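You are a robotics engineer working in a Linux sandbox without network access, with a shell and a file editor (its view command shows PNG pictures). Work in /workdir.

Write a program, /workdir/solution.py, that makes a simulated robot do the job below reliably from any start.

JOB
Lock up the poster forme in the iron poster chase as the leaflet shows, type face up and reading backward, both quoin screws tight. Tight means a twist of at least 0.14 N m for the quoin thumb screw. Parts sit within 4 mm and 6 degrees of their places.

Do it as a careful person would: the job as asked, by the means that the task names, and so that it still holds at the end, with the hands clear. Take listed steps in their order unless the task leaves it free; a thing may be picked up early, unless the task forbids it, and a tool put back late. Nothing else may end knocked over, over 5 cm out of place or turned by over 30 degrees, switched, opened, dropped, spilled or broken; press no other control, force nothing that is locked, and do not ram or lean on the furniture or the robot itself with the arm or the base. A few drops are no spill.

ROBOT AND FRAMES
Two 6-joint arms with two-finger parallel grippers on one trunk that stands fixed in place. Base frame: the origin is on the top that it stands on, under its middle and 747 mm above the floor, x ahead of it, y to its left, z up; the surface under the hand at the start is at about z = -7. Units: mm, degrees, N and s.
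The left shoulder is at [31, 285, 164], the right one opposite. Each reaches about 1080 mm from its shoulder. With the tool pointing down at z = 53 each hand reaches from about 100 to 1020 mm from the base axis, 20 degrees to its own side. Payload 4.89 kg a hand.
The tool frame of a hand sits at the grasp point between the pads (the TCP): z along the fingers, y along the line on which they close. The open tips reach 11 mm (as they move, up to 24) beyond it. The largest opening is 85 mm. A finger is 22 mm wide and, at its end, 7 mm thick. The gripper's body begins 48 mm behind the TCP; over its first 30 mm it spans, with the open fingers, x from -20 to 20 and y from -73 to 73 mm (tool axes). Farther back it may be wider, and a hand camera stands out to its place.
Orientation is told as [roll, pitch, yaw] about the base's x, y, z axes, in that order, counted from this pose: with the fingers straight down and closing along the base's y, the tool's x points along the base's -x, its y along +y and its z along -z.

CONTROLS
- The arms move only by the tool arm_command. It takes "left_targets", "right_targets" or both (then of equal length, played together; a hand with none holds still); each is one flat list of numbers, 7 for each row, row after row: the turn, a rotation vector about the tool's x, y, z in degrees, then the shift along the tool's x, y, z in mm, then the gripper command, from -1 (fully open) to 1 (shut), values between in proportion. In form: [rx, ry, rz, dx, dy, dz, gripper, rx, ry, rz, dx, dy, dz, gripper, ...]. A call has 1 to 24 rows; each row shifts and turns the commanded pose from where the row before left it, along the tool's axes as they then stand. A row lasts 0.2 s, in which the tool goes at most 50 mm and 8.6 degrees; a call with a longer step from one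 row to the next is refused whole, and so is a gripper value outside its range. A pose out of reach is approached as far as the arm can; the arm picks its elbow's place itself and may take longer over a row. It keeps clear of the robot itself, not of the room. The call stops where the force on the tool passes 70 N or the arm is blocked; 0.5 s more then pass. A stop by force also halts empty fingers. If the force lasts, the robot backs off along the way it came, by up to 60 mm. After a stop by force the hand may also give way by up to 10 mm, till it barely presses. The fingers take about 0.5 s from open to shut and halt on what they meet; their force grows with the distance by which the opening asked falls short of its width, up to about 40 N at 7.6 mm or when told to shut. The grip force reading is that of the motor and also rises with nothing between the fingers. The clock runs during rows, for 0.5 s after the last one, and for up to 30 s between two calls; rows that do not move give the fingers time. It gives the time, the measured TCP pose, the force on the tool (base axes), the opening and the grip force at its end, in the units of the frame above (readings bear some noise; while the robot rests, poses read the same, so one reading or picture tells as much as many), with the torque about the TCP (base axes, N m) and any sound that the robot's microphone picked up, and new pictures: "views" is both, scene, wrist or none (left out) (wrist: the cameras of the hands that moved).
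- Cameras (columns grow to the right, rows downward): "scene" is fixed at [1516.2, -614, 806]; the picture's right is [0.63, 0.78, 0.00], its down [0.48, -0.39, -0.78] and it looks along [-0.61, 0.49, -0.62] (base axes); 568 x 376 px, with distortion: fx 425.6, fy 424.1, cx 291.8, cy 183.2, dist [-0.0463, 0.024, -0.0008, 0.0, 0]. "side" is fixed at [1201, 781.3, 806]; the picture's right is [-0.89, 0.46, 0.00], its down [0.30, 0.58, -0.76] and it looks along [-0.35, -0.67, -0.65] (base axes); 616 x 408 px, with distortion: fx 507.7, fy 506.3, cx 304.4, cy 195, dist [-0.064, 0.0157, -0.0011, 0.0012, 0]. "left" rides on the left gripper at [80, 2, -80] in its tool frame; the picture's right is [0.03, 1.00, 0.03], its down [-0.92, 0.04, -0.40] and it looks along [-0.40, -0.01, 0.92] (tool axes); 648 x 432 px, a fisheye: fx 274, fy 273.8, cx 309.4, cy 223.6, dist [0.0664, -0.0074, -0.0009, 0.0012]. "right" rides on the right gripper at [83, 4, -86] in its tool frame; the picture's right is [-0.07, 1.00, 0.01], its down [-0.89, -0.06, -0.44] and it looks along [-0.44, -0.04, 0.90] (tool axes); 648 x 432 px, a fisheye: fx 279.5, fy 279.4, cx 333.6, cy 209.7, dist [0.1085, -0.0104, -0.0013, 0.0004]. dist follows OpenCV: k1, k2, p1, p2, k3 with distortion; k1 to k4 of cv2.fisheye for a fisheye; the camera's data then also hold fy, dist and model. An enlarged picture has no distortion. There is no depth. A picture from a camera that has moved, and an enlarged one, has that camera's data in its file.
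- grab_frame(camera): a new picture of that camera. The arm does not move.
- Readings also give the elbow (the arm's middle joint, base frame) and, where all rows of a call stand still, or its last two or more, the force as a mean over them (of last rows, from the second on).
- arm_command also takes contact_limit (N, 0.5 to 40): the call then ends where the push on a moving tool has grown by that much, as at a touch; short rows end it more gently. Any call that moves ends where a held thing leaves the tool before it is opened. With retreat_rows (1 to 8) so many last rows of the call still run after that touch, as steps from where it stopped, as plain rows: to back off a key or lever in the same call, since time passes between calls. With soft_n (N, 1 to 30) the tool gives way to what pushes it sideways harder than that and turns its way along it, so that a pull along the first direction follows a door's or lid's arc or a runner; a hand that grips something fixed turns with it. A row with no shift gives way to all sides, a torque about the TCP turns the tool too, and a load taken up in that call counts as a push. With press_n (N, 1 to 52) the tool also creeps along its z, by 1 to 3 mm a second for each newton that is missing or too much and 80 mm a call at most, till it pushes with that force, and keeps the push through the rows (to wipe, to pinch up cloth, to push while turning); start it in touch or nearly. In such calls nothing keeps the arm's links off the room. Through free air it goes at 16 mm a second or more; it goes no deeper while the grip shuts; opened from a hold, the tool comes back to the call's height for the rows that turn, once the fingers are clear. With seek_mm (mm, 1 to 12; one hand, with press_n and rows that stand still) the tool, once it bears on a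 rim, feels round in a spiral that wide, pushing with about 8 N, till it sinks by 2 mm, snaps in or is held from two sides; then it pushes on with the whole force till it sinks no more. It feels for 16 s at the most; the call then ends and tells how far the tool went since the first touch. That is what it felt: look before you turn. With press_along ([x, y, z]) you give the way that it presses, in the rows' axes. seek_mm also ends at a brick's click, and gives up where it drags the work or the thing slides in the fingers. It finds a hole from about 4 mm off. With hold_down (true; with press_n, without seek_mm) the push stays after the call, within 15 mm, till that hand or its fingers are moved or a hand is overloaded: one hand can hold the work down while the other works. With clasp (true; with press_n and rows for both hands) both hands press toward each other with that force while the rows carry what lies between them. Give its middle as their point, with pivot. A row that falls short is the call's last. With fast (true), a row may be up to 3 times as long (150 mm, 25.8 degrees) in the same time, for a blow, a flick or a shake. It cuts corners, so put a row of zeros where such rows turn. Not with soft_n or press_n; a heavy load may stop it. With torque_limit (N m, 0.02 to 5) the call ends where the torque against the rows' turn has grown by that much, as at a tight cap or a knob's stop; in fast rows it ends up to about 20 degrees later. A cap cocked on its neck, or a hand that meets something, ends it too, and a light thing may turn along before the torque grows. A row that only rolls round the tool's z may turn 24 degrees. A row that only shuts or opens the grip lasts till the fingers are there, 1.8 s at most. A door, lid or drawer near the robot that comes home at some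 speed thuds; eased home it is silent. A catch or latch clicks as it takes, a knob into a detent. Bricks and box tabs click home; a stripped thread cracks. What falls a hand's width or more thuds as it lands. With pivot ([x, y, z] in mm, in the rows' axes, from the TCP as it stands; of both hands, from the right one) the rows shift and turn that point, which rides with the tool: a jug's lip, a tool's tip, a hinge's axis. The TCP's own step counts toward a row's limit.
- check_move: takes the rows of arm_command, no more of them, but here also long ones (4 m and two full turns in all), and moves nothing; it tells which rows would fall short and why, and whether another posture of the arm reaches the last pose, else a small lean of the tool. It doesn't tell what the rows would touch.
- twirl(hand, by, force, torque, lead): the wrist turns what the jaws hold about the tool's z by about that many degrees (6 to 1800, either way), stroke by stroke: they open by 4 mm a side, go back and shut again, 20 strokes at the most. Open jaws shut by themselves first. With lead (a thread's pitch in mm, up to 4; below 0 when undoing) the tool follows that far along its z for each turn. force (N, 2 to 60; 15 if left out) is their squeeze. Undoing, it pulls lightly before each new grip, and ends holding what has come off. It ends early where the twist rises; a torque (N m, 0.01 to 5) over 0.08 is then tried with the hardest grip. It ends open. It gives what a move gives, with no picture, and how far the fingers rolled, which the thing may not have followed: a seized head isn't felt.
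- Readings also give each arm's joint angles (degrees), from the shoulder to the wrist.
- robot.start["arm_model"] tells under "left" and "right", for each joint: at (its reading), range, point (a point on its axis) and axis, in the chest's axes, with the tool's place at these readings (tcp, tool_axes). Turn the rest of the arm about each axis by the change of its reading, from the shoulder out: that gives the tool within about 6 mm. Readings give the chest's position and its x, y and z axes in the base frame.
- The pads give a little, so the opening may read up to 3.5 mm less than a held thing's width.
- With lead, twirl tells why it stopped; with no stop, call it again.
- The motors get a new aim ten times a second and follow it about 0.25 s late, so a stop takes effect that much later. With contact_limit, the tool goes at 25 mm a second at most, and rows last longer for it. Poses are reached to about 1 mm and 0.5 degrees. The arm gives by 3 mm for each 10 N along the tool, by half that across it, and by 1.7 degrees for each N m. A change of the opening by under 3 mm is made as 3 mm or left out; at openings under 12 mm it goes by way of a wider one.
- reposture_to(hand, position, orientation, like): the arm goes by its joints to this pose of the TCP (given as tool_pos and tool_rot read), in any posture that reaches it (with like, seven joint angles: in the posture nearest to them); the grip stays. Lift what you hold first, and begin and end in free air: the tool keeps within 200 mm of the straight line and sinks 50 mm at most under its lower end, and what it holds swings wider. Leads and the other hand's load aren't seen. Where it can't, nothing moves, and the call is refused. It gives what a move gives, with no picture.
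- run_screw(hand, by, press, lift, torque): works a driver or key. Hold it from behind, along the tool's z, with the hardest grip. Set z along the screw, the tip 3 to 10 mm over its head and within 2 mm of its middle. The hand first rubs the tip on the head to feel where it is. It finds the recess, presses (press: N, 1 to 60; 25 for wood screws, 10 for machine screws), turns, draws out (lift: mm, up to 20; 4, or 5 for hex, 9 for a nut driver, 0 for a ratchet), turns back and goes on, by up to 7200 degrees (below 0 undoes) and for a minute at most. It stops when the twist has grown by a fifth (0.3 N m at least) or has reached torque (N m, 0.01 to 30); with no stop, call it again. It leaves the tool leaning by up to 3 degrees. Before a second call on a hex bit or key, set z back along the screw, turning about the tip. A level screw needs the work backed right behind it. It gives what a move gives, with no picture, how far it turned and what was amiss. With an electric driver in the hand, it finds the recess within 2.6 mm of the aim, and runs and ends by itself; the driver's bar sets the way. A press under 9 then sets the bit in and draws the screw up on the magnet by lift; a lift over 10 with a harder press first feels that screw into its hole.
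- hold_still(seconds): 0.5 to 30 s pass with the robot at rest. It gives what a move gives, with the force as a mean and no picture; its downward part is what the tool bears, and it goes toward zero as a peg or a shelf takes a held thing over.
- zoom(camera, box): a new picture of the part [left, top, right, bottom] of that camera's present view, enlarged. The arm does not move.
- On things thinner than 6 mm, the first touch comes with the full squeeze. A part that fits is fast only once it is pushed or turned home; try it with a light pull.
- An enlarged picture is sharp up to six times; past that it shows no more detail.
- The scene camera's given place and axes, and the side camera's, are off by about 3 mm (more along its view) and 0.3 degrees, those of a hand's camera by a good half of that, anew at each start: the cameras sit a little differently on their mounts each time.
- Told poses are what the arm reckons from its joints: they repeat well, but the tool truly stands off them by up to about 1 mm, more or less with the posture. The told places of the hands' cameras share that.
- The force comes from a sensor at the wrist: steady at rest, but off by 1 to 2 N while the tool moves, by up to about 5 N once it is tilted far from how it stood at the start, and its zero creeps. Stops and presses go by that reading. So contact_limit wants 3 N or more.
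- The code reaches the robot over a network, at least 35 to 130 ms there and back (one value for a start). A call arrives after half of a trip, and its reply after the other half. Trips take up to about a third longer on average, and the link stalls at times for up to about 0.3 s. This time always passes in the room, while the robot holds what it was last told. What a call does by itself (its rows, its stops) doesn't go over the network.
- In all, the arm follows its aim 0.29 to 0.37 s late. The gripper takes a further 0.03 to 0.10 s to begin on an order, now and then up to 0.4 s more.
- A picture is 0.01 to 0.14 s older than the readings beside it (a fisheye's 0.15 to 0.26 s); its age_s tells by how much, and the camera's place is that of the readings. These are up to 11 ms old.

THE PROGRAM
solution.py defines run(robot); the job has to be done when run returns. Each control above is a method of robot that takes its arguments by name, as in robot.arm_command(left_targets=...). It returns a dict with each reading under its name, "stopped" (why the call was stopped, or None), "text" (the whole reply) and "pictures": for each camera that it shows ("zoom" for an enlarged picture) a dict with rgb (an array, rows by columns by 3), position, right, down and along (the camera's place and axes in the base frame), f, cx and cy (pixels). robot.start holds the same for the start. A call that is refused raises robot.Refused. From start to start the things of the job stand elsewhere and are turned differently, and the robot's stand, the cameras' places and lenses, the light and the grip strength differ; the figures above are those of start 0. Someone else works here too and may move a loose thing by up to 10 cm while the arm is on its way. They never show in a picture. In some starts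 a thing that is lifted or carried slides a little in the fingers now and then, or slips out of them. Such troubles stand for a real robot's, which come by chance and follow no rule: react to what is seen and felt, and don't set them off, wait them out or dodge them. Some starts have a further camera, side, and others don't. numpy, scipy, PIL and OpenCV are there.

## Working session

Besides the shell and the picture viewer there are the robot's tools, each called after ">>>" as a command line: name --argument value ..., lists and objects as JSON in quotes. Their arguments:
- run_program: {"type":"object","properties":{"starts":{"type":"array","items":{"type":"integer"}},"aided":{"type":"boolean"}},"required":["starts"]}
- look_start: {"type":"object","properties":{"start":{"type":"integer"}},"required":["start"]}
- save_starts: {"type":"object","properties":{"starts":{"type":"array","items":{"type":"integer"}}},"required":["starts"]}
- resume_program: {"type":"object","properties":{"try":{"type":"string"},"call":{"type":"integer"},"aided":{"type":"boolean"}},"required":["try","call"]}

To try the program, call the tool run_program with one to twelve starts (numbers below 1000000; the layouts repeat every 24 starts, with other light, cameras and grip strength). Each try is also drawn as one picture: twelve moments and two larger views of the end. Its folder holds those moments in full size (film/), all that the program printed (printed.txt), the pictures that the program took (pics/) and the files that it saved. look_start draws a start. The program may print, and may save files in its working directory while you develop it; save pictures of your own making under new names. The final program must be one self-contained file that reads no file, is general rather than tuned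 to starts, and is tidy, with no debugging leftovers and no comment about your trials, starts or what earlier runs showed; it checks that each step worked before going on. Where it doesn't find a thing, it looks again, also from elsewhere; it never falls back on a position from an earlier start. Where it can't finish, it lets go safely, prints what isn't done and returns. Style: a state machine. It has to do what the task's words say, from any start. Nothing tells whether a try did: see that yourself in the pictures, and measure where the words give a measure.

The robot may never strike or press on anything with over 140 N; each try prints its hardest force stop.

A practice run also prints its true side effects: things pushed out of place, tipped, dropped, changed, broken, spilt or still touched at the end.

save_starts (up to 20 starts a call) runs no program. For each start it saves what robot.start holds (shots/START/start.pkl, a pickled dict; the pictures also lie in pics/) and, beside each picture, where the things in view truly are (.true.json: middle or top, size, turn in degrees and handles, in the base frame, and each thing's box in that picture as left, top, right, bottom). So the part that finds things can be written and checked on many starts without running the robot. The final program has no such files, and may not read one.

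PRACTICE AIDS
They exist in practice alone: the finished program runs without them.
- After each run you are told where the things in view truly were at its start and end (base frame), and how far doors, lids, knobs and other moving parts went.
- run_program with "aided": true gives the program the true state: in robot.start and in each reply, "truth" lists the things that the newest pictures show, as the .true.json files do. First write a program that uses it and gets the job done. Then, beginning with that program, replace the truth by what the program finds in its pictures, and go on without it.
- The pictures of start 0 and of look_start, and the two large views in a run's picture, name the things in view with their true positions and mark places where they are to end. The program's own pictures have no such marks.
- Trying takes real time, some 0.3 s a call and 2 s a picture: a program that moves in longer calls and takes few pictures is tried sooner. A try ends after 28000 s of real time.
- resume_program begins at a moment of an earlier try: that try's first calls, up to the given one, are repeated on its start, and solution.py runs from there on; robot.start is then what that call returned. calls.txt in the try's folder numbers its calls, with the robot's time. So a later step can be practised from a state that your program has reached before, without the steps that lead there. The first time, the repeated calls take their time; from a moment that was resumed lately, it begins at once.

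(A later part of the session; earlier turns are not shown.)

View /workdir/v/a.png

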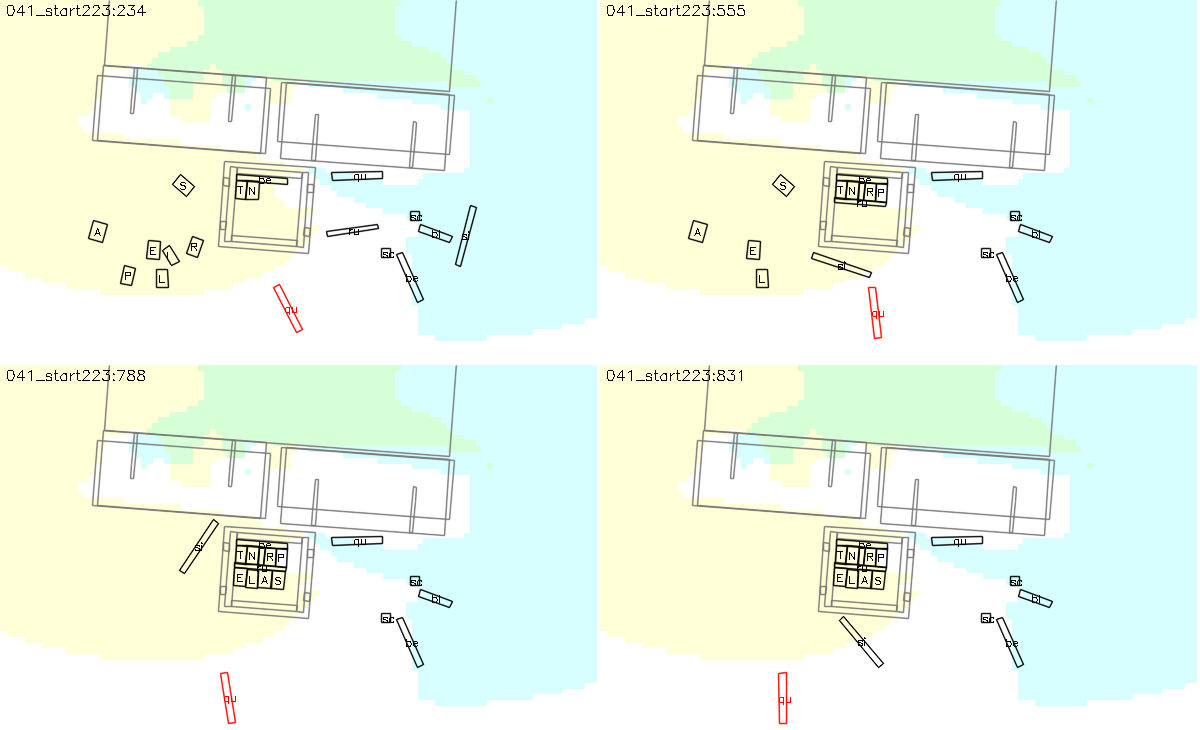

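```bash
cd /workdir && cat t_sw.py; echo ------; cat t_sw2.py; echo -----; cat t_sw3.py
```

```text
from off import *
import re
out=[]
for g in sorted(glob.glob('runs/02[5-9]*')+glob.glob('runs/03*')):
    run=os.path.basename(g)
    if not os.path.exists(g+'/dump.pkl') or not os.path.exists(g+'/S.pkl'): continue
    L=open(g+'/log.txt').read().split('\n')
    if not any('swept' in l for l in L): continue
    S=pickle.load(open(g+'/S.pkl','rb')); keys=sorted(S)
    C={int(l.split()[0]):l.split() for l in open(g+'/calls2.txt') if l[0].isdigit()}
    o=open(g+'/dump.pkl','rb'); D=[]
    while True:
        try: d=pickle.load(o); D.append((d[0],d[1],d[2]['tool'],*d[3:]))
        except EOFError: break
    marks=[(i,int(l[1:l.index(']')])) for i,l in enumerate(L) if l.startswith('[')]
    for i,l in enumerate(L):
        if not l.startswith('  swept'): continue
        m=re.match(r'  swept (.*) (left|right) (.*?) (-?\d+) (\d+) err .* to (.*)',l)
        a=max(n for j,n in marks if j<i); after=[n for j,n in marks if j>i]
        if len(after)<2: continue
        z,z2=after[:2]; kind,armn,rake=m[1],m[2],m[3]
        if z not in S or z2 not in S or a not in S: continue
        idx=[k for k,(kk,q) in enumerate(S[z]['parts']) if q is None and kk==kind]
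        if len(idx)!=1 or S[z2]['parts'][idx[0]][1] is None: continue
        end=S[z2]['parts'][idx[0]][1]; see=[d for d in D if d[0]=='see' and a<d[1]<=z and d[3]==kind]
        p0=see[-1][4] if see else S[a]['parts'][idx[0]][1]
        hold=[d for d in D if d[0]=='hold' and a<d[1]<=z]
        if rake!='None' and not hold or not see: continue
        offs=S[a]['arms'][armn=='left'][1]
        H=inverse(shift(-offs)@hold[-1][2])@hold[-1][4]@hold[-1][5] if rake!='None' else None
        pos=lambda n:np.array(C[n][3:6],float)
        k=z-3-int(z-4 in C and abs(pos(z-4)[2]-pos(z-2)[2])<4); T=see[-1][2].copy(); T[:3,3]=pos(k); way=pos(z-2)-pos(k)
        out.append(dict(run=run,n=a,kind=kind,rake=rake,scale=S[a]['scale'],top=S[a]['chase'][2,3]-12*S[a]['scale'],p0=p0,end=end,hold=H,start=T,way=way,pred=np.array(m[6].split(),float),L=float(m[5])))
pickle.dump(out,open('sweeps.pkl','wb')); print(len(out))
for k in ('stick','rule','quoin','screw','letter'):
    A=[o for o in out if (k in o['kind'] or k=='letter' and len(o['kind'])==1)]
    e=[norm(o['end'][:2,3]-o['pred'][:2]) for o in A]; r=[abs(wrap(heading(o['end'][:,0])-o['pred'][2],180)) for o in A]
    print(k,len(A),f(np.percentile(e,[25,50,75,90]),0),'|',f(np.percentile(r,[25,50,75,90]),0), f(np.percentile([norm(o['way'])-o['L'] for o in A],[0,10,50,100]),0))
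------
from off import *
O=[o for o in pickle.load(open('sweeps.pkl','rb')) if abs(o['p0'][2]@o['end'][2]-o['p0'][2,3]*o['end'][2,3])>.95 and norm(o['way'])>10]
def setup(o):
    part=Part(o['kind'],SHAPES[o['kind']].scaled(o['scale']),o['p0']); stand=part.pose@inverse(part.rest)
    half=np.ptp(carry(part.rest,part.shape.points),axis=0)[:2]@[.5,.5j]
    blade=blade_of(Part(o['rake'],SHAPES[o['rake']].scaled(o['scale'])),o['hold']) if o['hold'] is not None else FINGER_BLADE
    B=blade.at(o['start']); yaw=heading(o['way']); F=inverse(flat(*part.middle[:2],o['top'],yaw)); B=B.at(F)
    side=heading(np.cross(B.pose[:3,1],Z)); P=carry(turn(Z*-side),B.points(2)); low=P[:,2].min(); P=P[P[:,2]<17,:2]
    if not len(P): return None
    c,h=[(P.max(0)+s*P.min(0))@[.5,.5j] for s in (1,-1)]; fc=np.exp(1j*np.radians(side))
    e=Part(o['kind'],part.shape,o['end']); m=carry(F,e.middle)[:2]@[1,1j]; t=wrap(heading((e.pose@inverse(e.rest))[:,0])-heading(stand[:,0]),180)
    return np.exp(1j*np.radians(heading(stand[:,0])-yaw)),half,fc*c,fc,h,norm(o['way']),m,t,low
R=[(o,setup(o)) for o in O]; O=[o for o,r in R if r]; A=np.array([r for o,r in R if r]).T
kinds=np.array(['letter' if len(o['kind'])==1 else 'screw' if o['kind']=='screw' else 'long' for o in O])
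def sim(friction,share,err=0,off=0):
    slabs,blades=Slabs(0*A[0],A[0].copy(),A[1]),Slabs(A[2]+err,A[3],A[4]); each=np.arange(len(O)); inertia=np.abs(slabs.half)**2*share
    for _ in range(100):
        blades.middle=blades.middle+A[5].real/100
        normals,depths=slabs.overlaps(blades); side=depths.argmin(0)
        normal,depth=normals[side,each],np.maximum(depths.min(0),0)
        corner=np.where(side<2,blades.nearest(1e4*normal),slabs.nearest(-1e4*normal))
        swing=1j*(slabs.nearest(blades.nearest(corner))-slabs.middle)
        force=1-swing*swing.real/(inertia+np.abs(swing)**2)
        force=normal*np.exp(1j*np.clip(np.angle(force/normal),-friction,friction))
        spin=(force*swing.conj()).real/inertia
        amount=depth/((force+swing*spin)/normal).real
        slabs.middle,slabs.facing=slabs.middle+amount*force,slabs.facing*np.exp(1j*amount*spin)
    return slabs.middle,np.angle(slabs.facing,deg=True)
if __name__=='__main__':
  for share in (.33,.6,1):
    for fr in (.1,.2,.33,.45,.6):
        m,t=sim(fr,share); e=np.abs(m-A[6]); r=np.abs(wrap(t-A[7].real,180))
        print(share,fr,*[f'{k}: {f(np.percentile(e[kinds==k],[50,75,90]),0)} r {f(np.percentile(r[kinds==k],[50,90]),0)} |' for k in ('long','letter','screw')])
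-----
from t_sw2 import *
def sim4(friction,eps,share=1,err=0,n=72):
    slabs,blades=Slabs(0*A[0],A[0].copy(),A[1]),Slabs(A[2]+err,A[3],A[4]); each=np.arange(len(O)); h=slabs.half*share
    local=np.array([h,h.conj(),-h,-h.conj()]); w=np.full(local.shape,.25)
    for _ in range(n):
        blades.middle=blades.middle+A[5].real/n
        normals,depths=slabs.overlaps(blades); side=depths.argmin(0)
        normal,depth=normals[side,each],np.maximum(depths.min(0),0)
        corner=np.where(side<2,blades.nearest(1e4*normal),slabs.nearest(-1e4*normal))
        feet=slabs.middle+slabs.facing*local; c=(w*feet).sum(0); inertia=(w*np.abs(feet-c)**2).sum(0)
        swing=1j*(slabs.nearest(blades.nearest(corner))-c)
        force=1-swing*swing.real/(inertia+np.abs(swing)**2)
        force=normal*np.exp(1j*np.clip(np.angle(force/normal),-friction,friction))
        spin=(force*swing.conj()).real/inertia
        amount=depth/((force+swing*spin)/normal).real
        r=np.exp(1j*amount*spin)
        slabs.middle,slabs.facing=c+(slabs.middle-c)*r+amount*force,slabs.facing*r
        v=np.abs(force+1j*spin*(feet-c)); w=1/(v/v.max(0)+eps); w/=w.sum(0)
    return slabs.middle,np.angle(slabs.facing/A[0],deg=True)
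def rep(tag,m,t):
    e=np.abs(m-A[6]); r=np.abs(wrap(t-A[7].real,180))
    print(*tag,*[f'{k}: {f(np.percentile(e[kinds==k],[50,75,90]),0)} r {f(np.percentile(r[kinds==k],[50,75,90]),0)} |' for k in ('long','letter')])
if __name__=='__main__':
  for sh,fr in ((.33,.33),(.8,.15),(1,.1)):
    m,t=sim(fr,sh); rep(('ell',sh,fr),m,t-np.angle(A[0],deg=True))
  for eps in (.05,.2,.6):
    for fr in (0.05,.15,.25,.35,.5): rep((eps,fr),*sim4(fr,eps))
```

```bash
cd /workdir && ls && wc -l src/* && cat src/65_raking.py
```

```text
build.py
cardlib.py
cards.pkl
cards2.pkl
ch.pkl
col.pkl
dev.py
dv.py
e.py
ed.py
fit2.py
glyph.pkl
kin0.py
lean.pkl
lib0.py
mkworlds.py
model_fit.py
mont.py
off.py
parts.pkl
pics
pl.py
plot_layouts.py
poly.pkl
probes
r.sh
refine_glyph.py
runs
sb.sh
shots
show.py
solution.py
src
start0
sweeps.pkl
t.py
t1.py
t1.txt
t2.py
t_blk.py
t_col.py
t_job.py
t_job.txt
t_lean.py
t_lean2.py
t_plan.py
t_rake.py
t_reach.py
t_scr.py
t_survey.py
t_sw.py
t_sw2.py
t_sw3.py
t_top.py
t_tops.py
trace.py
v
worlds.pkl
worlds_old.pkl
   135 src/10_geometry.py
   145 src/20_models.py
   113 src/30_views.py
   106 src/32_search.py
    90 src/34_fixtures.py
   218 src/36_parts.py
   205 src/40_kinematics.py
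   134 src/45_arm.py
   192 src/48_bench.py
   109 src/50_rig.py
   432 src/60_grasps.py
   195 src/65_raking.py
   250 src/70_skills.py
   391 src/80_job.py
  2715 total
# ----------------------------------------------------------------------------
# Bringing in parts that no hand can take: with the finger tips, or with a stick
# ----------------------------------------------------------------------------
RAKES = {"side stick": 0, "beech stick": 5, "rule": 45, "quoin": 55}
FINGER_BLADE = Box(shift(Z * (tip_reach(0) - 19)) @ turn(Y * -90), np.array([19, FINGER_THICKNESS, FINGER_WIDTH / 2]))
RUN_UP, STRIDE, STRIDES = 7.0, 16.0, 9
DOUBTS = [(0, 0.14), (-2j, 0.14), (2j, 0.14), (0, 0.05), (0, 0.33)]  # errors of aim, with angles of friction


@dataclass
class Stroke:
    """The tool goes `way` from `start`, which should bring the part to `end`, nearer by `gain`."""
    arm: Arm
    part: Part
    start: np.ndarray
    way: np.ndarray
    end: np.ndarray
    gain: float


@dataclass
class Slabs:
    """Many rectangles seen from above, in complex numbers: their middles, directions and half diagonals."""
    middle: np.ndarray
    facing: np.ndarray
    half: np.ndarray

    def __getitem__(self, which):
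        return Slabs(self.middle[which], self.facing[which], self.half[which])

    def nearest(self, point):
        local = (point - self.middle) / self.facing
        return self.middle + self.facing * (np.clip(local.real, -self.half.real, self.half.real)
                                            + 1j * np.clip(local.imag, -self.half.imag, self.half.imag))

    def extent(self, way):
        local = way / self.facing
        return np.abs(local.real) * self.half.real + np.abs(local.imag) * self.half.imag

    def overlaps(self, other):
        """The four normals that could part each pair, pointing away from the other, and the overlap along each."""
        normals = np.array([self.facing, 1j * self.facing, other.facing, 1j * other.facing])
        apart = ((self.middle - other.middle) / normals).real
        return normals * np.copysign(1, apart), self.extent(normals) + other.extent(normals) - np.abs(apart)


def shove(slabs, blades, friction):
    """Push each slab with its blade along the real axis; returns its shift and its turn after each stride."""
    slabs, blades, each = replace(slabs), replace(blades), np.arange(len(slabs.half))
    inertia, track = 0.8 * np.abs(slabs.half) ** 2, []
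    for _ in range(8 * STRIDES + 1):
        track.append([slabs.middle, slabs.facing])
        blades.middle = blades.middle + STRIDE / 8
        normals, depths = slabs.overlaps(blades)
        side = depths.argmin(0)
        normal, depth = normals[side, each], np.maximum(depths.min(0), 0)
        corner = np.where(side < 2, blades.nearest(1e4 * normal), slabs.nearest(-1e4 * normal))
        swing = 1j * (slabs.nearest(blades.nearest(corner)) - slabs.middle)
        force = 1 - swing * swing.real / (inertia + np.abs(swing) ** 2)
        force = normal * np.exp(1j * np.clip(np.angle(force / normal), -friction, friction))
        spin = (force * swing.conj()).real / inertia
        amount = depth / ((force + swing * spin) / normal).real
        slabs.middle, slabs.facing = slabs.middle + amount * force, slabs.facing * np.exp(1j * amount * spin)
    middles, facings = np.transpose(track[::8], (1, 2, 0))
    return middles - middles[:, :1], np.angle(facings / facings[:, :1], deg=True)


def rake_grasps(rake):
    """Pairs of like grasps, at one end of a long part and at the other."""
    length, width, _ = 2 * rake.shape.solids[0].half
    inset = 10 + RAKES[rake.kind] / 3
    return [[Grasp(turn(Z * end) @ shift(X * (inset - length / 2)) @ bite(width, 2.5, -tilt, flip), width, 0.0)
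             for end in (0, 180)] for tilt, flip in ((10, 0), (10, 180), (32, 0), (32, 180), (52, 180))]


def blade_of(rake, hold):
    """A held rake as a box in the tool's frame, with its x toward the free end."""
    box = rake.shape.solids[0].at(hold)
    return Box(box.pose @ turn(Z * 180 * (box.pose[:3, 0] @ box.pose[:3, 3] < 0)), box.half)


class Raking:
    def __init__(self, planner):
        self.planner, self.rig, self.bench = planner, planner.rig, planner.bench
        self.idle = Counter()  # how often each rake has been taken up since the last stroke

    @cached_property
    def easy_spots(self):
        """Where on the open bench a hand can come straight down."""
        spots = lattice(np.arange(-600, 601, 15), np.arange(-330, 241, 15), [0]).reshape(-1, 3)
        spots = np.insert(carry(self.bench.chase, spots)[:, :2], 2, self.bench.top, 1)
        spots = spots[np.min([box.distance(spots) for box in self.bench.fixtures()], 0) > 40]
        easy = np.zeros(len(spots), bool)
        for arm in self.rig.arms:
            space = self.rig.space(arm, self.bench.parts)
            postures = arm.linkage.postures(flats(*spots.T, 0) @ bite(30, 2.5)) * [1, 1, 1, 1, 1, 0]
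            easy |= np.median([space.arm_room(postures + [0, 0, 0, 0, 0, roll]) for roll in (-90, 0, 90)], 0) > 14
        return cKDTree(spots[easy, :2])

    def remoteness(self, part, poses):
        ends = part.shape.hull.pose[:3, 3] + np.outer([0, -1, 1], X) * max(part.shape.size[0] / 2 - 25, 0)
        points = placed_balls(poses.reshape(-1, 4, 4), np.insert(ends, 3, 0, 1))[..., :2]
        distances = self.easy_spots.query(points)[0]
        return (0.6 * distances[:, 0] + 0.4 * distances.min(1)).reshape(poses.shape[:-2])

    def candidates(self, part, blade):
        """Strokes of a blade from all sides: the heading of each, its first tool pose, the part and the blade."""
        stand = part.pose @ inverse(part.rest)
        half = np.ptp(carry(part.rest, part.shape.points), axis=0)[:2] @ [0.5, 0.5j]
        tools, soles = [], []
        by_a_card = any(one.solids[1].distance(part.hull.points(30)).min() < 60 for one in self.bench.cards)
        clearance = 7.5 if by_a_card else 4.5
        for pitch in (0, 20, 34, 47, 60, 75, 90, 110):
            tool = turn(Y * pitch) @ shift(X * -blade.half[0]) @ inverse(blade.pose)
            tools.append(shift(Z * (clearance - blade.at(tool).points(1e3)[:, 2].min())) @ tool)
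            points = blade.at(tools[-1]).points(3)
            points = points[points[:, 2] < 17, :2]
            soles.append([(points.max(0) + sign * points.min(0)) @ [0.5, 0.5j] for sign in (1, -1)])
        yaws = np.arange(0, 360, 15)
        ahead = self.remoteness(part, np.array([shift(50 * toward(yaw)) @ part.pose for yaw in yaws]))
        yaws = yaws[ahead < self.remoteness(part, part.pose) + 8]
        sides = (0, 180, 90, -90, 72, -72, 108, -108)
        which, side, yaw, share = lattice(range(len(tools)), sides, yaws, range(-4, 5)).reshape(-1, 4).T
        ease = np.where((side == 180) & (which < 3), 0.5, 1)  # drawn at a low pitch, it may wedge on the part
        (centre, sole), facing = np.array(soles)[which].T, np.exp(1j * np.radians(side))
        slabs = Slabs(0 * sole, np.exp(1j * np.radians(heading(stand[:, 0]) - yaw)), half + 0 * sole)
        tips = 0.22j * share * np.maximum(slabs.extent(1j), 36) - 260
        for _ in range(12):
            tips += np.maximum(-slabs.overlaps(Slabs(tips + facing * centre, facing, sole))[1].min(0) - RUN_UP, 0)
        starts = flats(*part.middle[:2], self.bench.top, yaw) @ flats(tips.real, tips.imag, 0, side)
        found = yaw, starts @ np.array(tools)[which], slabs, Slabs(tips + facing * centre, facing, sole), ease
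        return [values[tips.real < 60] for values in found]

    def outcomes(self, part, yaws, slabs, blades, error, friction):
        """The part's pose after each stride of each stroke."""
        moved, turned = shove(slabs, replace(blades, middle=blades.middle + error), friction)
        moved = moved * np.exp(1j * np.radians(yaws))[:, None]
        return shift(part.middle) @ flats(moved.real, moved.imag, 0, turned) @ shift(-part.middle) @ part.pose

    def stroke(self, arm, part, rake=None, hold=None, margin=8.0):
        """The stroke that helps a part most, with a rake held so or with the shut fingers; None if none does."""
        blade = blade_of(rake, hold) if rake else FINGER_BLADE
        opening, space = 2 * blade.half[1] * bool(rake), self.rig.space(arm, [part, rake])
        found = self.candidates(part, blade)
        free = space.arm_room(arm.linkage.postures(found[1]), opening) > margin
        if not free.any():
            return None
        yaws, starts, slabs, blades, ease = (values[free] for values in found)
        ends = np.array([self.outcomes(part, yaws, slabs, blades, *doubt) for doubt in DOUBTS])
        lengths = STRIDE * np.arange(STRIDES + 1)
        gains = ease[:, None] * (self.remoteness(part, part.pose) - self.remoteness(part, ends).max(0) - 0.05 * lengths)
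        outline, best = np.insert(part.shape.hull.points(12), 3, 0, 1), None
        beside = [box for box in (*BASES, *space.tall, *space.low) if box.distance(part.middle) < 260]
        for index in np.argsort(-gains.max(1))[spread_out(len(gains), 100)]:
            points = placed_balls(ends[0, index], outline)[..., :3]
            room = np.min([box.distance(points) for box in beside] + [20 + 0 * points[..., 0]], 0)
            worth = gains[index] + 5 * (room.mean(1) - room[0].mean())
            worth *= np.cumprod((room.min(1) > min(room[0].min() - 1, 5)) & self.bench.supports(points.mean(1)))
            if worth.max() > (best.gain if best else 6):
                tools = np.array([shift(Z * HOVER), *(shift(toward(yaws[index]) * s) for s in lengths)]) @ starts[index]
                free = space.arm_room(arm.linkage.postures(tools), opening) > margin
                free &= space.tip_room(tools, [*fingers(opening), *(rake.boxes(hold) if rake else [])]) > 3
                worth *= np.cumprod(free)[1:]
                step = worth.argmax()
                if worth[step] > (best.gain if best else 6):
                    way = toward(yaws[index]) * lengths[step]
                    best = Stroke(arm, part, starts[index], way, ends[0, index, step], worth[step])
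        return best

    def nudges(self, part):
        """The best stroke of each hand's shut fingers, if it has one."""
        return filter(None, (self.stroke(arm, part) for arm in self.rig.arms))

    def next_move(self, part, margin, gain):
        """The move that takes a rake for a part, or lays one ready; None if no rake gains that much."""
        rakes = [one for one in self.bench.loose([part])
                 if one.kind in RAKES and self.idle[one] < 5 and self.planner.in_reach(one)]
        moves, uses = [], {}
        for rake in rakes:
            key = rake if norm(rake.middle - part.middle) < 320 else rake.kind
            if key not in uses:
                uses[key] = []
                for arm, pair in itertools.product(self.rig.arms, rake_grasps(rake)):
                    stroke = self.stroke(arm, part, rake, inverse(pair[0].pose), margin)
                    if stroke and stroke.gain > gain:
                        cost = 12 * RAKES[rake.kind] - 2 * stroke.gain - 250 * self.planner.in_reach(part, stroke.end)
                        uses[key] += [(cost + 3000 / stroke.gain, arm, grasp, None) for grasp in pair]
            if uses[key]:
                moves += filter(None, [self.planner.move_toward(rake, sorted(uses[key], key=first))])
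        move = min(moves, key=lambda one: one.cost, default=None)
        if move:
            self.idle[move.part] += 1
        return move
```

```bash
cd /workdir && cat t_sw.py; cat t_sw2.py; cat t_sw3.py; cat build.py; cat probes/full.py; cat sb.sh
```

```text
from off import *
import re
out=[]
for g in sorted(glob.glob('runs/02[5-9]*')+glob.glob('runs/03*')):
    run=os.path.basename(g)
    if not os.path.exists(g+'/dump.pkl') or not os.path.exists(g+'/S.pkl'): continue
    L=open(g+'/log.txt').read().split('\n')
    if not any('swept' in l for l in L): continue
    S=pickle.load(open(g+'/S.pkl','rb')); keys=sorted(S)
    C={int(l.split()[0]):l.split() for l in open(g+'/calls2.txt') if l[0].isdigit()}
    o=open(g+'/dump.pkl','rb'); D=[]
    while True:
        try: d=pickle.load(o); D.append((d[0],d[1],d[2]['tool'],*d[3:]))
        except EOFError: break
    marks=[(i,int(l[1:l.index(']')])) for i,l in enumerate(L) if l.startswith('[')]
    for i,l in enumerate(L):
        if not l.startswith('  swept'): continue
        m=re.match(r'  swept (.*) (left|right) (.*?) (-?\d+) (\d+) err .* to (.*)',l)
        a=max(n for j,n in marks if j<i); after=[n for j,n in marks if j>i]
        if len(after)<2: continue
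        z,z2=after[:2]; kind,armn,rake=m[1],m[2],m[3]
        if z not in S or z2 not in S or a not in S: continue
        idx=[k for k,(kk,q) in enumerate(S[z]['parts']) if q is None and kk==kind]
        if len(idx)!=1 or S[z2]['parts'][idx[0]][1] is None: continue
        end=S[z2]['parts'][idx[0]][1]; see=[d for d in D if d[0]=='see' and a<d[1]<=z and d[3]==kind]
        p0=see[-1][4] if see else S[a]['parts'][idx[0]][1]
        hold=[d for d in D if d[0]=='hold' and a<d[1]<=z]
        if rake!='None' and not hold or not see: continue
        offs=S[a]['arms'][armn=='left'][1]
        H=inverse(shift(-offs)@hold[-1][2])@hold[-1][4]@hold[-1][5] if rake!='None' else None
        pos=lambda n:np.array(C[n][3:6],float)
        k=z-3-int(z-4 in C and abs(pos(z-4)[2]-pos(z-2)[2])<4); T=see[-1][2].copy(); T[:3,3]=pos(k); way=pos(z-2)-pos(k)
        out.append(dict(run=run,n=a,kind=kind,rake=rake,scale=S[a]['scale'],top=S[a]['chase'][2,3]-12*S[a]['scale'],p0=p0,end=end,hold=H,start=T,way=way,pred=np.array(m[6].split(),float),L=float(m[5])))
pickle.dump(out,open('sweeps.pkl','wb')); print(len(out))
for k in ('stick','rule','quoin','screw','letter'):
    A=[o for o in out if (k in o['kind'] or k=='letter' and len(o['kind'])==1)]
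    e=[norm(o['end'][:2,3]-o['pred'][:2]) for o in A]; r=[abs(wrap(heading(o['end'][:,0])-o['pred'][2],180)) for o in A]
    print(k,len(A),f(np.percentile(e,[25,50,75,90]),0),'|',f(np.percentile(r,[25,50,75,90]),0), f(np.percentile([norm(o['way'])-o['L'] for o in A],[0,10,50,100]),0))
from off import *
O=[o for o in pickle.load(open('sweeps.pkl','rb')) if abs(o['p0'][2]@o['end'][2]-o['p0'][2,3]*o['end'][2,3])>.95 and norm(o['way'])>10]
def setup(o):
    part=Part(o['kind'],SHAPES[o['kind']].scaled(o['scale']),o['p0']); stand=part.pose@inverse(part.rest)
    half=np.ptp(carry(part.rest,part.shape.points),axis=0)[:2]@[.5,.5j]
    blade=blade_of(Part(o['rake'],SHAPES[o['rake']].scaled(o['scale'])),o['hold']) if o['hold'] is not None else FINGER_BLADE
    B=blade.at(o['start']); yaw=heading(o['way']); F=inverse(flat(*part.middle[:2],o['top'],yaw)); B=B.at(F)
    side=heading(np.cross(B.pose[:3,1],Z)); P=carry(turn(Z*-side),B.points(2)); low=P[:,2].min(); P=P[P[:,2]<17,:2]
    if not len(P): return None
    c,h=[(P.max(0)+s*P.min(0))@[.5,.5j] for s in (1,-1)]; fc=np.exp(1j*np.radians(side))
    e=Part(o['kind'],part.shape,o['end']); m=carry(F,e.middle)[:2]@[1,1j]; t=wrap(heading((e.pose@inverse(e.rest))[:,0])-heading(stand[:,0]),180)
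    return np.exp(1j*np.radians(heading(stand[:,0])-yaw)),half,fc*c,fc,h,norm(o['way']),m,t,low
R=[(o,setup(o)) for o in O]; O=[o for o,r in R if r]; A=np.array([r for o,r in R if r]).T
kinds=np.array(['letter' if len(o['kind'])==1 else 'screw' if o['kind']=='screw' else 'long' for o in O])
def sim(friction,share,err=0,off=0):
    slabs,blades=Slabs(0*A[0],A[0].copy(),A[1]),Slabs(A[2]+err,A[3],A[4]); each=np.arange(len(O)); inertia=np.abs(slabs.half)**2*share
    for _ in range(100):
        blades.middle=blades.middle+A[5].real/100
        normals,depths=slabs.overlaps(blades); side=depths.argmin(0)
        normal,depth=normals[side,each],np.maximum(depths.min(0),0)
        corner=np.where(side<2,blades.nearest(1e4*normal),slabs.nearest(-1e4*normal))
        swing=1j*(slabs.nearest(blades.nearest(corner))-slabs.middle)
        force=1-swing*swing.real/(inertia+np.abs(swing)**2)
        force=normal*np.exp(1j*np.clip(np.angle(force/normal),-friction,friction))
        spin=(force*swing.conj()).real/inertia
        amount=depth/((force+swing*spin)/normal).real
        slabs.middle,slabs.facing=slabs.middle+amount*force,slabs.facing*np.exp(1j*amount*spin)
    return slabs.middle,np.angle(slabs.facing,deg=True)
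if __name__=='__main__':
  for share in (.33,.6,1):
    for fr in (.1,.2,.33,.45,.6):
        m,t=sim(fr,share); e=np.abs(m-A[6]); r=np.abs(wrap(t-A[7].real,180))
        print(share,fr,*[f'{k}: {f(np.percentile(e[kinds==k],[50,75,90]),0)} r {f(np.percentile(r[kinds==k],[50,90]),0)} |' for k in ('long','letter','screw')])
from t_sw2 import *
def sim4(friction,eps,share=1,err=0,n=72):
    slabs,blades=Slabs(0*A[0],A[0].copy(),A[1]),Slabs(A[2]+err,A[3],A[4]); each=np.arange(len(O)); h=slabs.half*share
    local=np.array([h,h.conj(),-h,-h.conj()]); w=np.full(local.shape,.25)
    for _ in range(n):
        blades.middle=blades.middle+A[5].real/n
        normals,depths=slabs.overlaps(blades); side=depths.argmin(0)
        normal,depth=normals[side,each],np.maximum(depths.min(0),0)
        corner=np.where(side<2,blades.nearest(1e4*normal),slabs.nearest(-1e4*normal))
        feet=slabs.middle+slabs.facing*local; c=(w*feet).sum(0); inertia=(w*np.abs(feet-c)**2).sum(0)
        swing=1j*(slabs.nearest(blades.nearest(corner))-c)
        force=1-swing*swing.real/(inertia+np.abs(swing)**2)
        force=normal*np.exp(1j*np.clip(np.angle(force/normal),-friction,friction))
        spin=(force*swing.conj()).real/inertia
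        amount=depth/((force+swing*spin)/normal).real
        r=np.exp(1j*amount*spin)
        slabs.middle,slabs.facing=c+(slabs.middle-c)*r+amount*force,slabs.facing*r
        v=np.abs(force+1j*spin*(feet-c)); w=1/(v/v.max(0)+eps); w/=w.sum(0)
    return slabs.middle,np.angle(slabs.facing/A[0],deg=True)
def rep(tag,m,t):
    e=np.abs(m-A[6]); r=np.abs(wrap(t-A[7].real,180))
    print(*tag,*[f'{k}: {f(np.percentile(e[kinds==k],[50,75,90]),0)} r {f(np.percentile(r[kinds==k],[50,75,90]),0)} |' for k in ('long','letter')])
if __name__=='__main__':
  for sh,fr in ((.33,.33),(.8,.15),(1,.1)):
    m,t=sim(fr,sh); rep(('ell',sh,fr),m,t-np.angle(A[0],deg=True))
  for eps in (.05,.2,.6):
    for fr in (0.05,.15,.25,.35,.5): rep((eps,fr),*sim4(fr,eps))
import glob,sys,pickle,base64
def source(extra=None,state=None):
    s=''.join(open(f).read() for f in sorted(glob.glob('/workdir/src/*.py')))
    if extra=='final': return ''.join(l for l in s.splitlines(True) if not l.rstrip().endswith('#D'))
    if state:
        f,*n=state.split(':'); d=pickle.load(open(f,'rb')); d=d[int(n[0])] if n else d
        s+='\nCALL=%s'%(n[-1] if n else 0)+'\nSTATE=%r\n'%pickle.dumps({k:v for k,v in d.items() if k not in('wide','overview')})
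    return s+('\n'+open('/workdir/probes/common.py').read()+open(extra).read() if extra else '')
if __name__=='__main__': open('/workdir/solution.py','w').write(source(*sys.argv[1:]))
def main(robot):
    job=Job(robot)
    if 'STATE' in globals(): restore(job,pickle.loads(STATE)); job.run(State.CHOOSE)
    else: job.run()
for d in runs/$1*; do echo "== $d"; awk '/^\[/{n=$1} /Setback|!!/{ if ($0 !~ /fingers rolled|first touch/) {s=$0; sub(/^ +/,"",s); sub(/Setback: the /,"",s); sub(/; the commanded.*/,"",s); if (s==p) c++; else {if (c) printf " x%d", c+1; printf "%s%s %s", (p?"\n":""), n, substr(s,1,150); c=0}; p=s}} END{if (c) printf " x%d", c+1; print ""}' $d/log.txt; done
```

```bash
cd /workdir && export OMP_NUM_THREADS=1 OPENBLAS_NUM_THREADS=1 && sed -i "s#glob.glob('runs/03\*')#glob.glob('runs/0[34]*')#" t_sw.py && python t_sw.py && python t_sw2.py && cat off.py && grep -n "swept\|^\[" runs/041_start223/log.txt | tail -60
```

```text
236
stick 43 2 7 15 36 | 1 5 10 18 -72 -1 0 2
rule 13 4 11 21 28 | 2 5 12 26 -1 -1 0 1
quoin 53 3 9 27 52 | 3 7 17 27 -51 -1 -0 2
screw 19 7 11 16 21 | 16 28 39 55 -1 -1 -0 1
letter 108 3 6 16 37 | 1 5 26 47 -2 -1 0 1
0.33 0.1 long: 7 17 29 r 47 81 | letter: 7 22 38 r 38 79 | screw: 9 13 19 r 60 82 |
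0.33 0.2 long: 9 19 30 r 50 82 | letter: 5 18 42 r 38 79 | screw: 10 13 17 r 60 82 |
0.33 0.33 long: 11 25 35 r 51 86 | letter: 7 24 45 r 35 83 | screw: 11 14 21 r 60 80 |
0.33 0.45 long: 12 28 44 r 51 86 | letter: 10 24 45 r 33 83 | screw: 12 14 21 r 48 74 |
0.33 0.6 long: 14 29 51 r 53 86 | letter: 14 27 47 r 35 83 | screw: 11 15 21 r 46 74 |
0.6 0.1 long: 4 10 25 r 43 82 | letter: 4 11 30 r 32 80 | screw: 10 13 18 r 60 85 |
0.6 0.2 long: 5 12 26 r 44 83 | letter: 5 15 33 r 32 79 | screw: 10 12 15 r 67 81 |
0.6 0.33 long: 8 22 30 r 47 83 | letter: 8 19 39 r 32 82 | screw: 11 13 21 r 60 75 |
0.6 0.45 long: 10 26 36 r 47 83 | letter: 10 24 40 r 32 82 | screw: 11 12 21 r 56 70 |
0.6 0.6 long: 12 28 49 r 47 84 | letter: 11 24 39 r 32 82 | screw: 11 12 21 r 54 70 |
1 0.1 long: 6 15 22 r 38 80 | letter: 4 8 20 r 33 79 | screw: 10 13 16 r 60 81 |
1 0.2 long: 8 11 25 r 38 80 | letter: 6 13 28 r 31 82 | screw: 10 11 13 r 66 79 |
1 0.33 long: 11 18 29 r 41 82 | letter: 8 17 33 r 27 82 | screw: 11 13 14 r 66 82 |
1 0.45 long: 13 24 37 r 42 82 | letter: 9 20 39 r 28 80 | screw: 11 12 13 r 61 82 |
1 0.6 long: 15 30 46 r 44 83 | letter: 10 21 39 r 28 80 | screw: 11 12 13 r 60 82 |
from dev import *
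import build,time,sys,os; exec(build.source())
SC=dict(zip(range(24),[1.035,1.046,1.026,0.985,1.053,0.961,0.968,0.946,0.961,0.922,1.063,0.972,1.026,0.998,0.993,0.979,0.956,1.058,0.937,0.979,0.972,0.922,0.946,1.015]))
def unpack(d):
    v=View({**d['picture'],'rgb':cv2.imdecode(d['picture']['rgb'],1)},[Box(*b) for b in d['screens']]); v.tool=d['tool']
    if 'pose' in d: v.pose=d['pose']
    return v
GS=[0,1,2,4,5,7,9,10,12,16,17,20,21]
def gathered(s): return {k:[unpack(d) for d in L] for k,L in pickle.load(open(glob.glob(f'/workdir/runs/01[45]_start{s}/views.pkl')[0],'rb')).items()}
def f(x,n=2): return ' '.join(f'{v:.{n}f}' for v in np.ravel(x))
def corrected(s):
    G=gathered(s); T,k,H=pickle.load(open('/workdir/ch.pkl','rb'))[s]; d=start(s)
    M={h:inverse(G[h][0].tool)@G[h][0].told for h in H}
    for L in G.values():
        for v in L:
            if v.tool is not None:
                h=min(M,key=lambda h:np.abs(M[h]-inverse(v.tool)@v.told).sum()); v.arm=h
                v.pose=shift(-H[h][1])@v.tool@H[h][0]@inverse(v.tool)@v.told
    return G,T,k,T[2,3]-12*k
def kind_of(n): return n[-1].upper() if 'letter' in n else {'beech furniture stick':'beech stick','brass rule':'rule','red side stick':'side stick','steel quoin':'quoin','quoin thumb screw':'screw'}[n]
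def tpose(t,top): return flat(*t['centre'][:2],top,t['yaw'])
def cards_of(s): return [Box(*b) for c in pickle.load(open('/workdir/cards.pkl','rb'))[s] for b in c if c[1][0][1,3]>-400 and c[1][0][0,3]<900]
class Fake:
    class Refused(Exception): pass
    def __init__(s,d): s.start=d
def world(s,d=None):
    d=d or pickle.load(open('/workdir/worlds.pkl','rb'))[s]; job=Job(Fake(start(LAY[s%24]))); b=job.bench
    b.chase,b.scale=d['chase'],d['scale']; b.cards=[Shape([Box(*x) for x in s],e) for s,e in d['cards']]
    b.cards=b.cards[:2]; b.lay_out()
    for p,(k,q) in zip(b.parts,d['parts']): p.pose=q
    b.extent=d.get('extent',b.extent); b.note_extent()
    for p,h,q,s in zip(b.parts,d.get('home',[]),d.get('places',[]),d.get('seen',[])): p.home,p.place,p.last_seen=h,q,s
    return job
def dumps(run,want=lambda d:True):
    o=open(glob.glob(f'/workdir/runs/{run}*/dump.pkl')[0],'rb'); L=[]
    while True:
        try: d=pickle.load(o)
        except EOFError: return
        if want(d): yield (d[0],d[1],unpack(d[2]),*d[3:])
def snap(run,n=None):
    S=pickle.load(open(glob.glob(f'/workdir/runs/{run}*/S.pkl')[0],'rb')); return S[max(k for k in S if k<=(n or 1e9))]
def reachmap(job,arm,pts,tilts=(0,15,30,45,-25)):
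    sp=job.rig.space(arm); sp.low=[]; ok=np.zeros(len(pts),bool); az=heading(pts-arm.linkage.shoulder)
    F=np.array([flat(*p,a) for p,a in zip(pts,az)])
    for t in tilts: ok|=sp.arm_room(arm.linkage.postures(F@bite(30,2.5,-t)),50)>6
    return ok
def plot(job,mark=(),extra=(),S=2.6,reach=True):
    b=job.bench; px=lambda P:np.int32((np.array(P)[...,[1,0]]-[-780,250 if b.chase[0,3]>600 else -100])/S); im=np.full((int(950/S),int(1560/S),3),255,'u1')
    pts=lattice(np.arange(-100,1200,15.),np.arange(-780,780,15.),[b.top]).reshape(-1,3)
    for k,a in enumerate(job.rig.arms*reach):
        for p in px(pts[reachmap(job,a,pts)]): im[max(p[1]-3,0):max(p[1]+3,0),max(p[0]-3,0):p[0]+3,2*k]=215
    def box(x,c): cv2.polylines(im,[cv2.convexHull(px(x.points(1e4)))],True,c,1,cv2.LINE_AA)
    for x in b.fixtures()+b.tall(): box(x,(120,120,120))
    for p in b.lying():
        c=(0,0,255) if p in mark else (0,0,0); box(p.hull,c); cv2.putText(im,p.kind[:2] if len(p.kind)>1 else p.kind,tuple(px(p.middle)+[-4,4]),0,.35,c,1)
    for x,c in extra: box(x,c)
    return im
67:[175] RECOVER I t 296.7
68:[176] SEARCH I t 298.2
72:[182] RAKE I t 310.4
80:[210] RAKE None t 388.8
83:  swept I right side stick 65 144 err -1.5 0.6 0.1 to 916 -314 -80
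84:[224] SEARCH I t 415.4
92:[234] RAKE None t 458.4
95:  swept quoin right side stick 53 144 err -0.9 0.3 -1.3 to 1084 -158 -178
96:[247] SEARCH quoin t 481.6
98:[253] RAKE None t 487.4
101:[255] RECOVER None t 497.1
102:[255] SEARCH side stick t 497.1
105:[261] PLAN I t 507.0
112:[280] PLAN I t 542.0
119:[302] PLAN I t 574.7
128:[327] PUSH I t 608.7
131:[336] PLAN R t 623.2
140:[360] PUSH R t 653.0
143:[371] PLAN P t 669.3
150:[393] PLAN P t 700.4
159:[417] PUSH P t 731.4
162:[427] PLAN rule t 746.5
169:[450] PLAN rule t 787.5
177:[468] RECOVER rule t 815.6
181:[480] PLAN rule t 830.5
190:[506] PUSH rule t 862.8
193:[517] RAKE E t 881.1
200:[539] RAKE E t 919.1
205:[551] RAKE None t 943.4
208:  swept quoin right side stick 46 144 err 0.8 1.1 0.3 to 1067 -175 152
209:[563] SEARCH quoin t 963.5
211:[569] RAKE None t 969.3
214:[579] RAKE E t 986.5
215:[579] PLAN E t 986.5
224:[604] PUSH E t 1022.3
227:[615] RAKE L t 1039.2
228:[615] PLAN L t 1039.2
235:[635] PLAN L t 1069.4
244:[659] PUSH L t 1103.8
247:[669] RAKE A t 1119.6
248:[669] PLAN A t 1119.6
257:[693] PUSH A t 1154.8
260:[704] RAKE S t 1171.5
261:[704] PLAN S t 1171.5
271:[728] PUSH S t 1205.7
274:[739] RAKE beech stick t 1222.6
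281:[758] RAKE beech stick t 1251.8
288:[776] RAKE beech stick t 1280.0
293:[788] RAKE None t 1301.4
295:  swept quoin right side stick 11 128 err -0.6 0.5 0.5 to 1115 -306 180
296:[799] SEARCH quoin t 1322.5
299:[803] RECOVER quoin t 1331.3
300:[803] SEARCH side stick t 1331.3
302:[809] RAKE beech stick t 1340.8
309:[831] RAKE beech stick t 1372.4
311:[831] RECOVER beech stick t 1372.4
312:[832] RAKE beech stick t 1379.0
314:[832] RECOVER beech stick t 1379.0
315:[832] RAKE beech stick t 1379.0
317:[832] LEAVE beech stick t 1379.0
```

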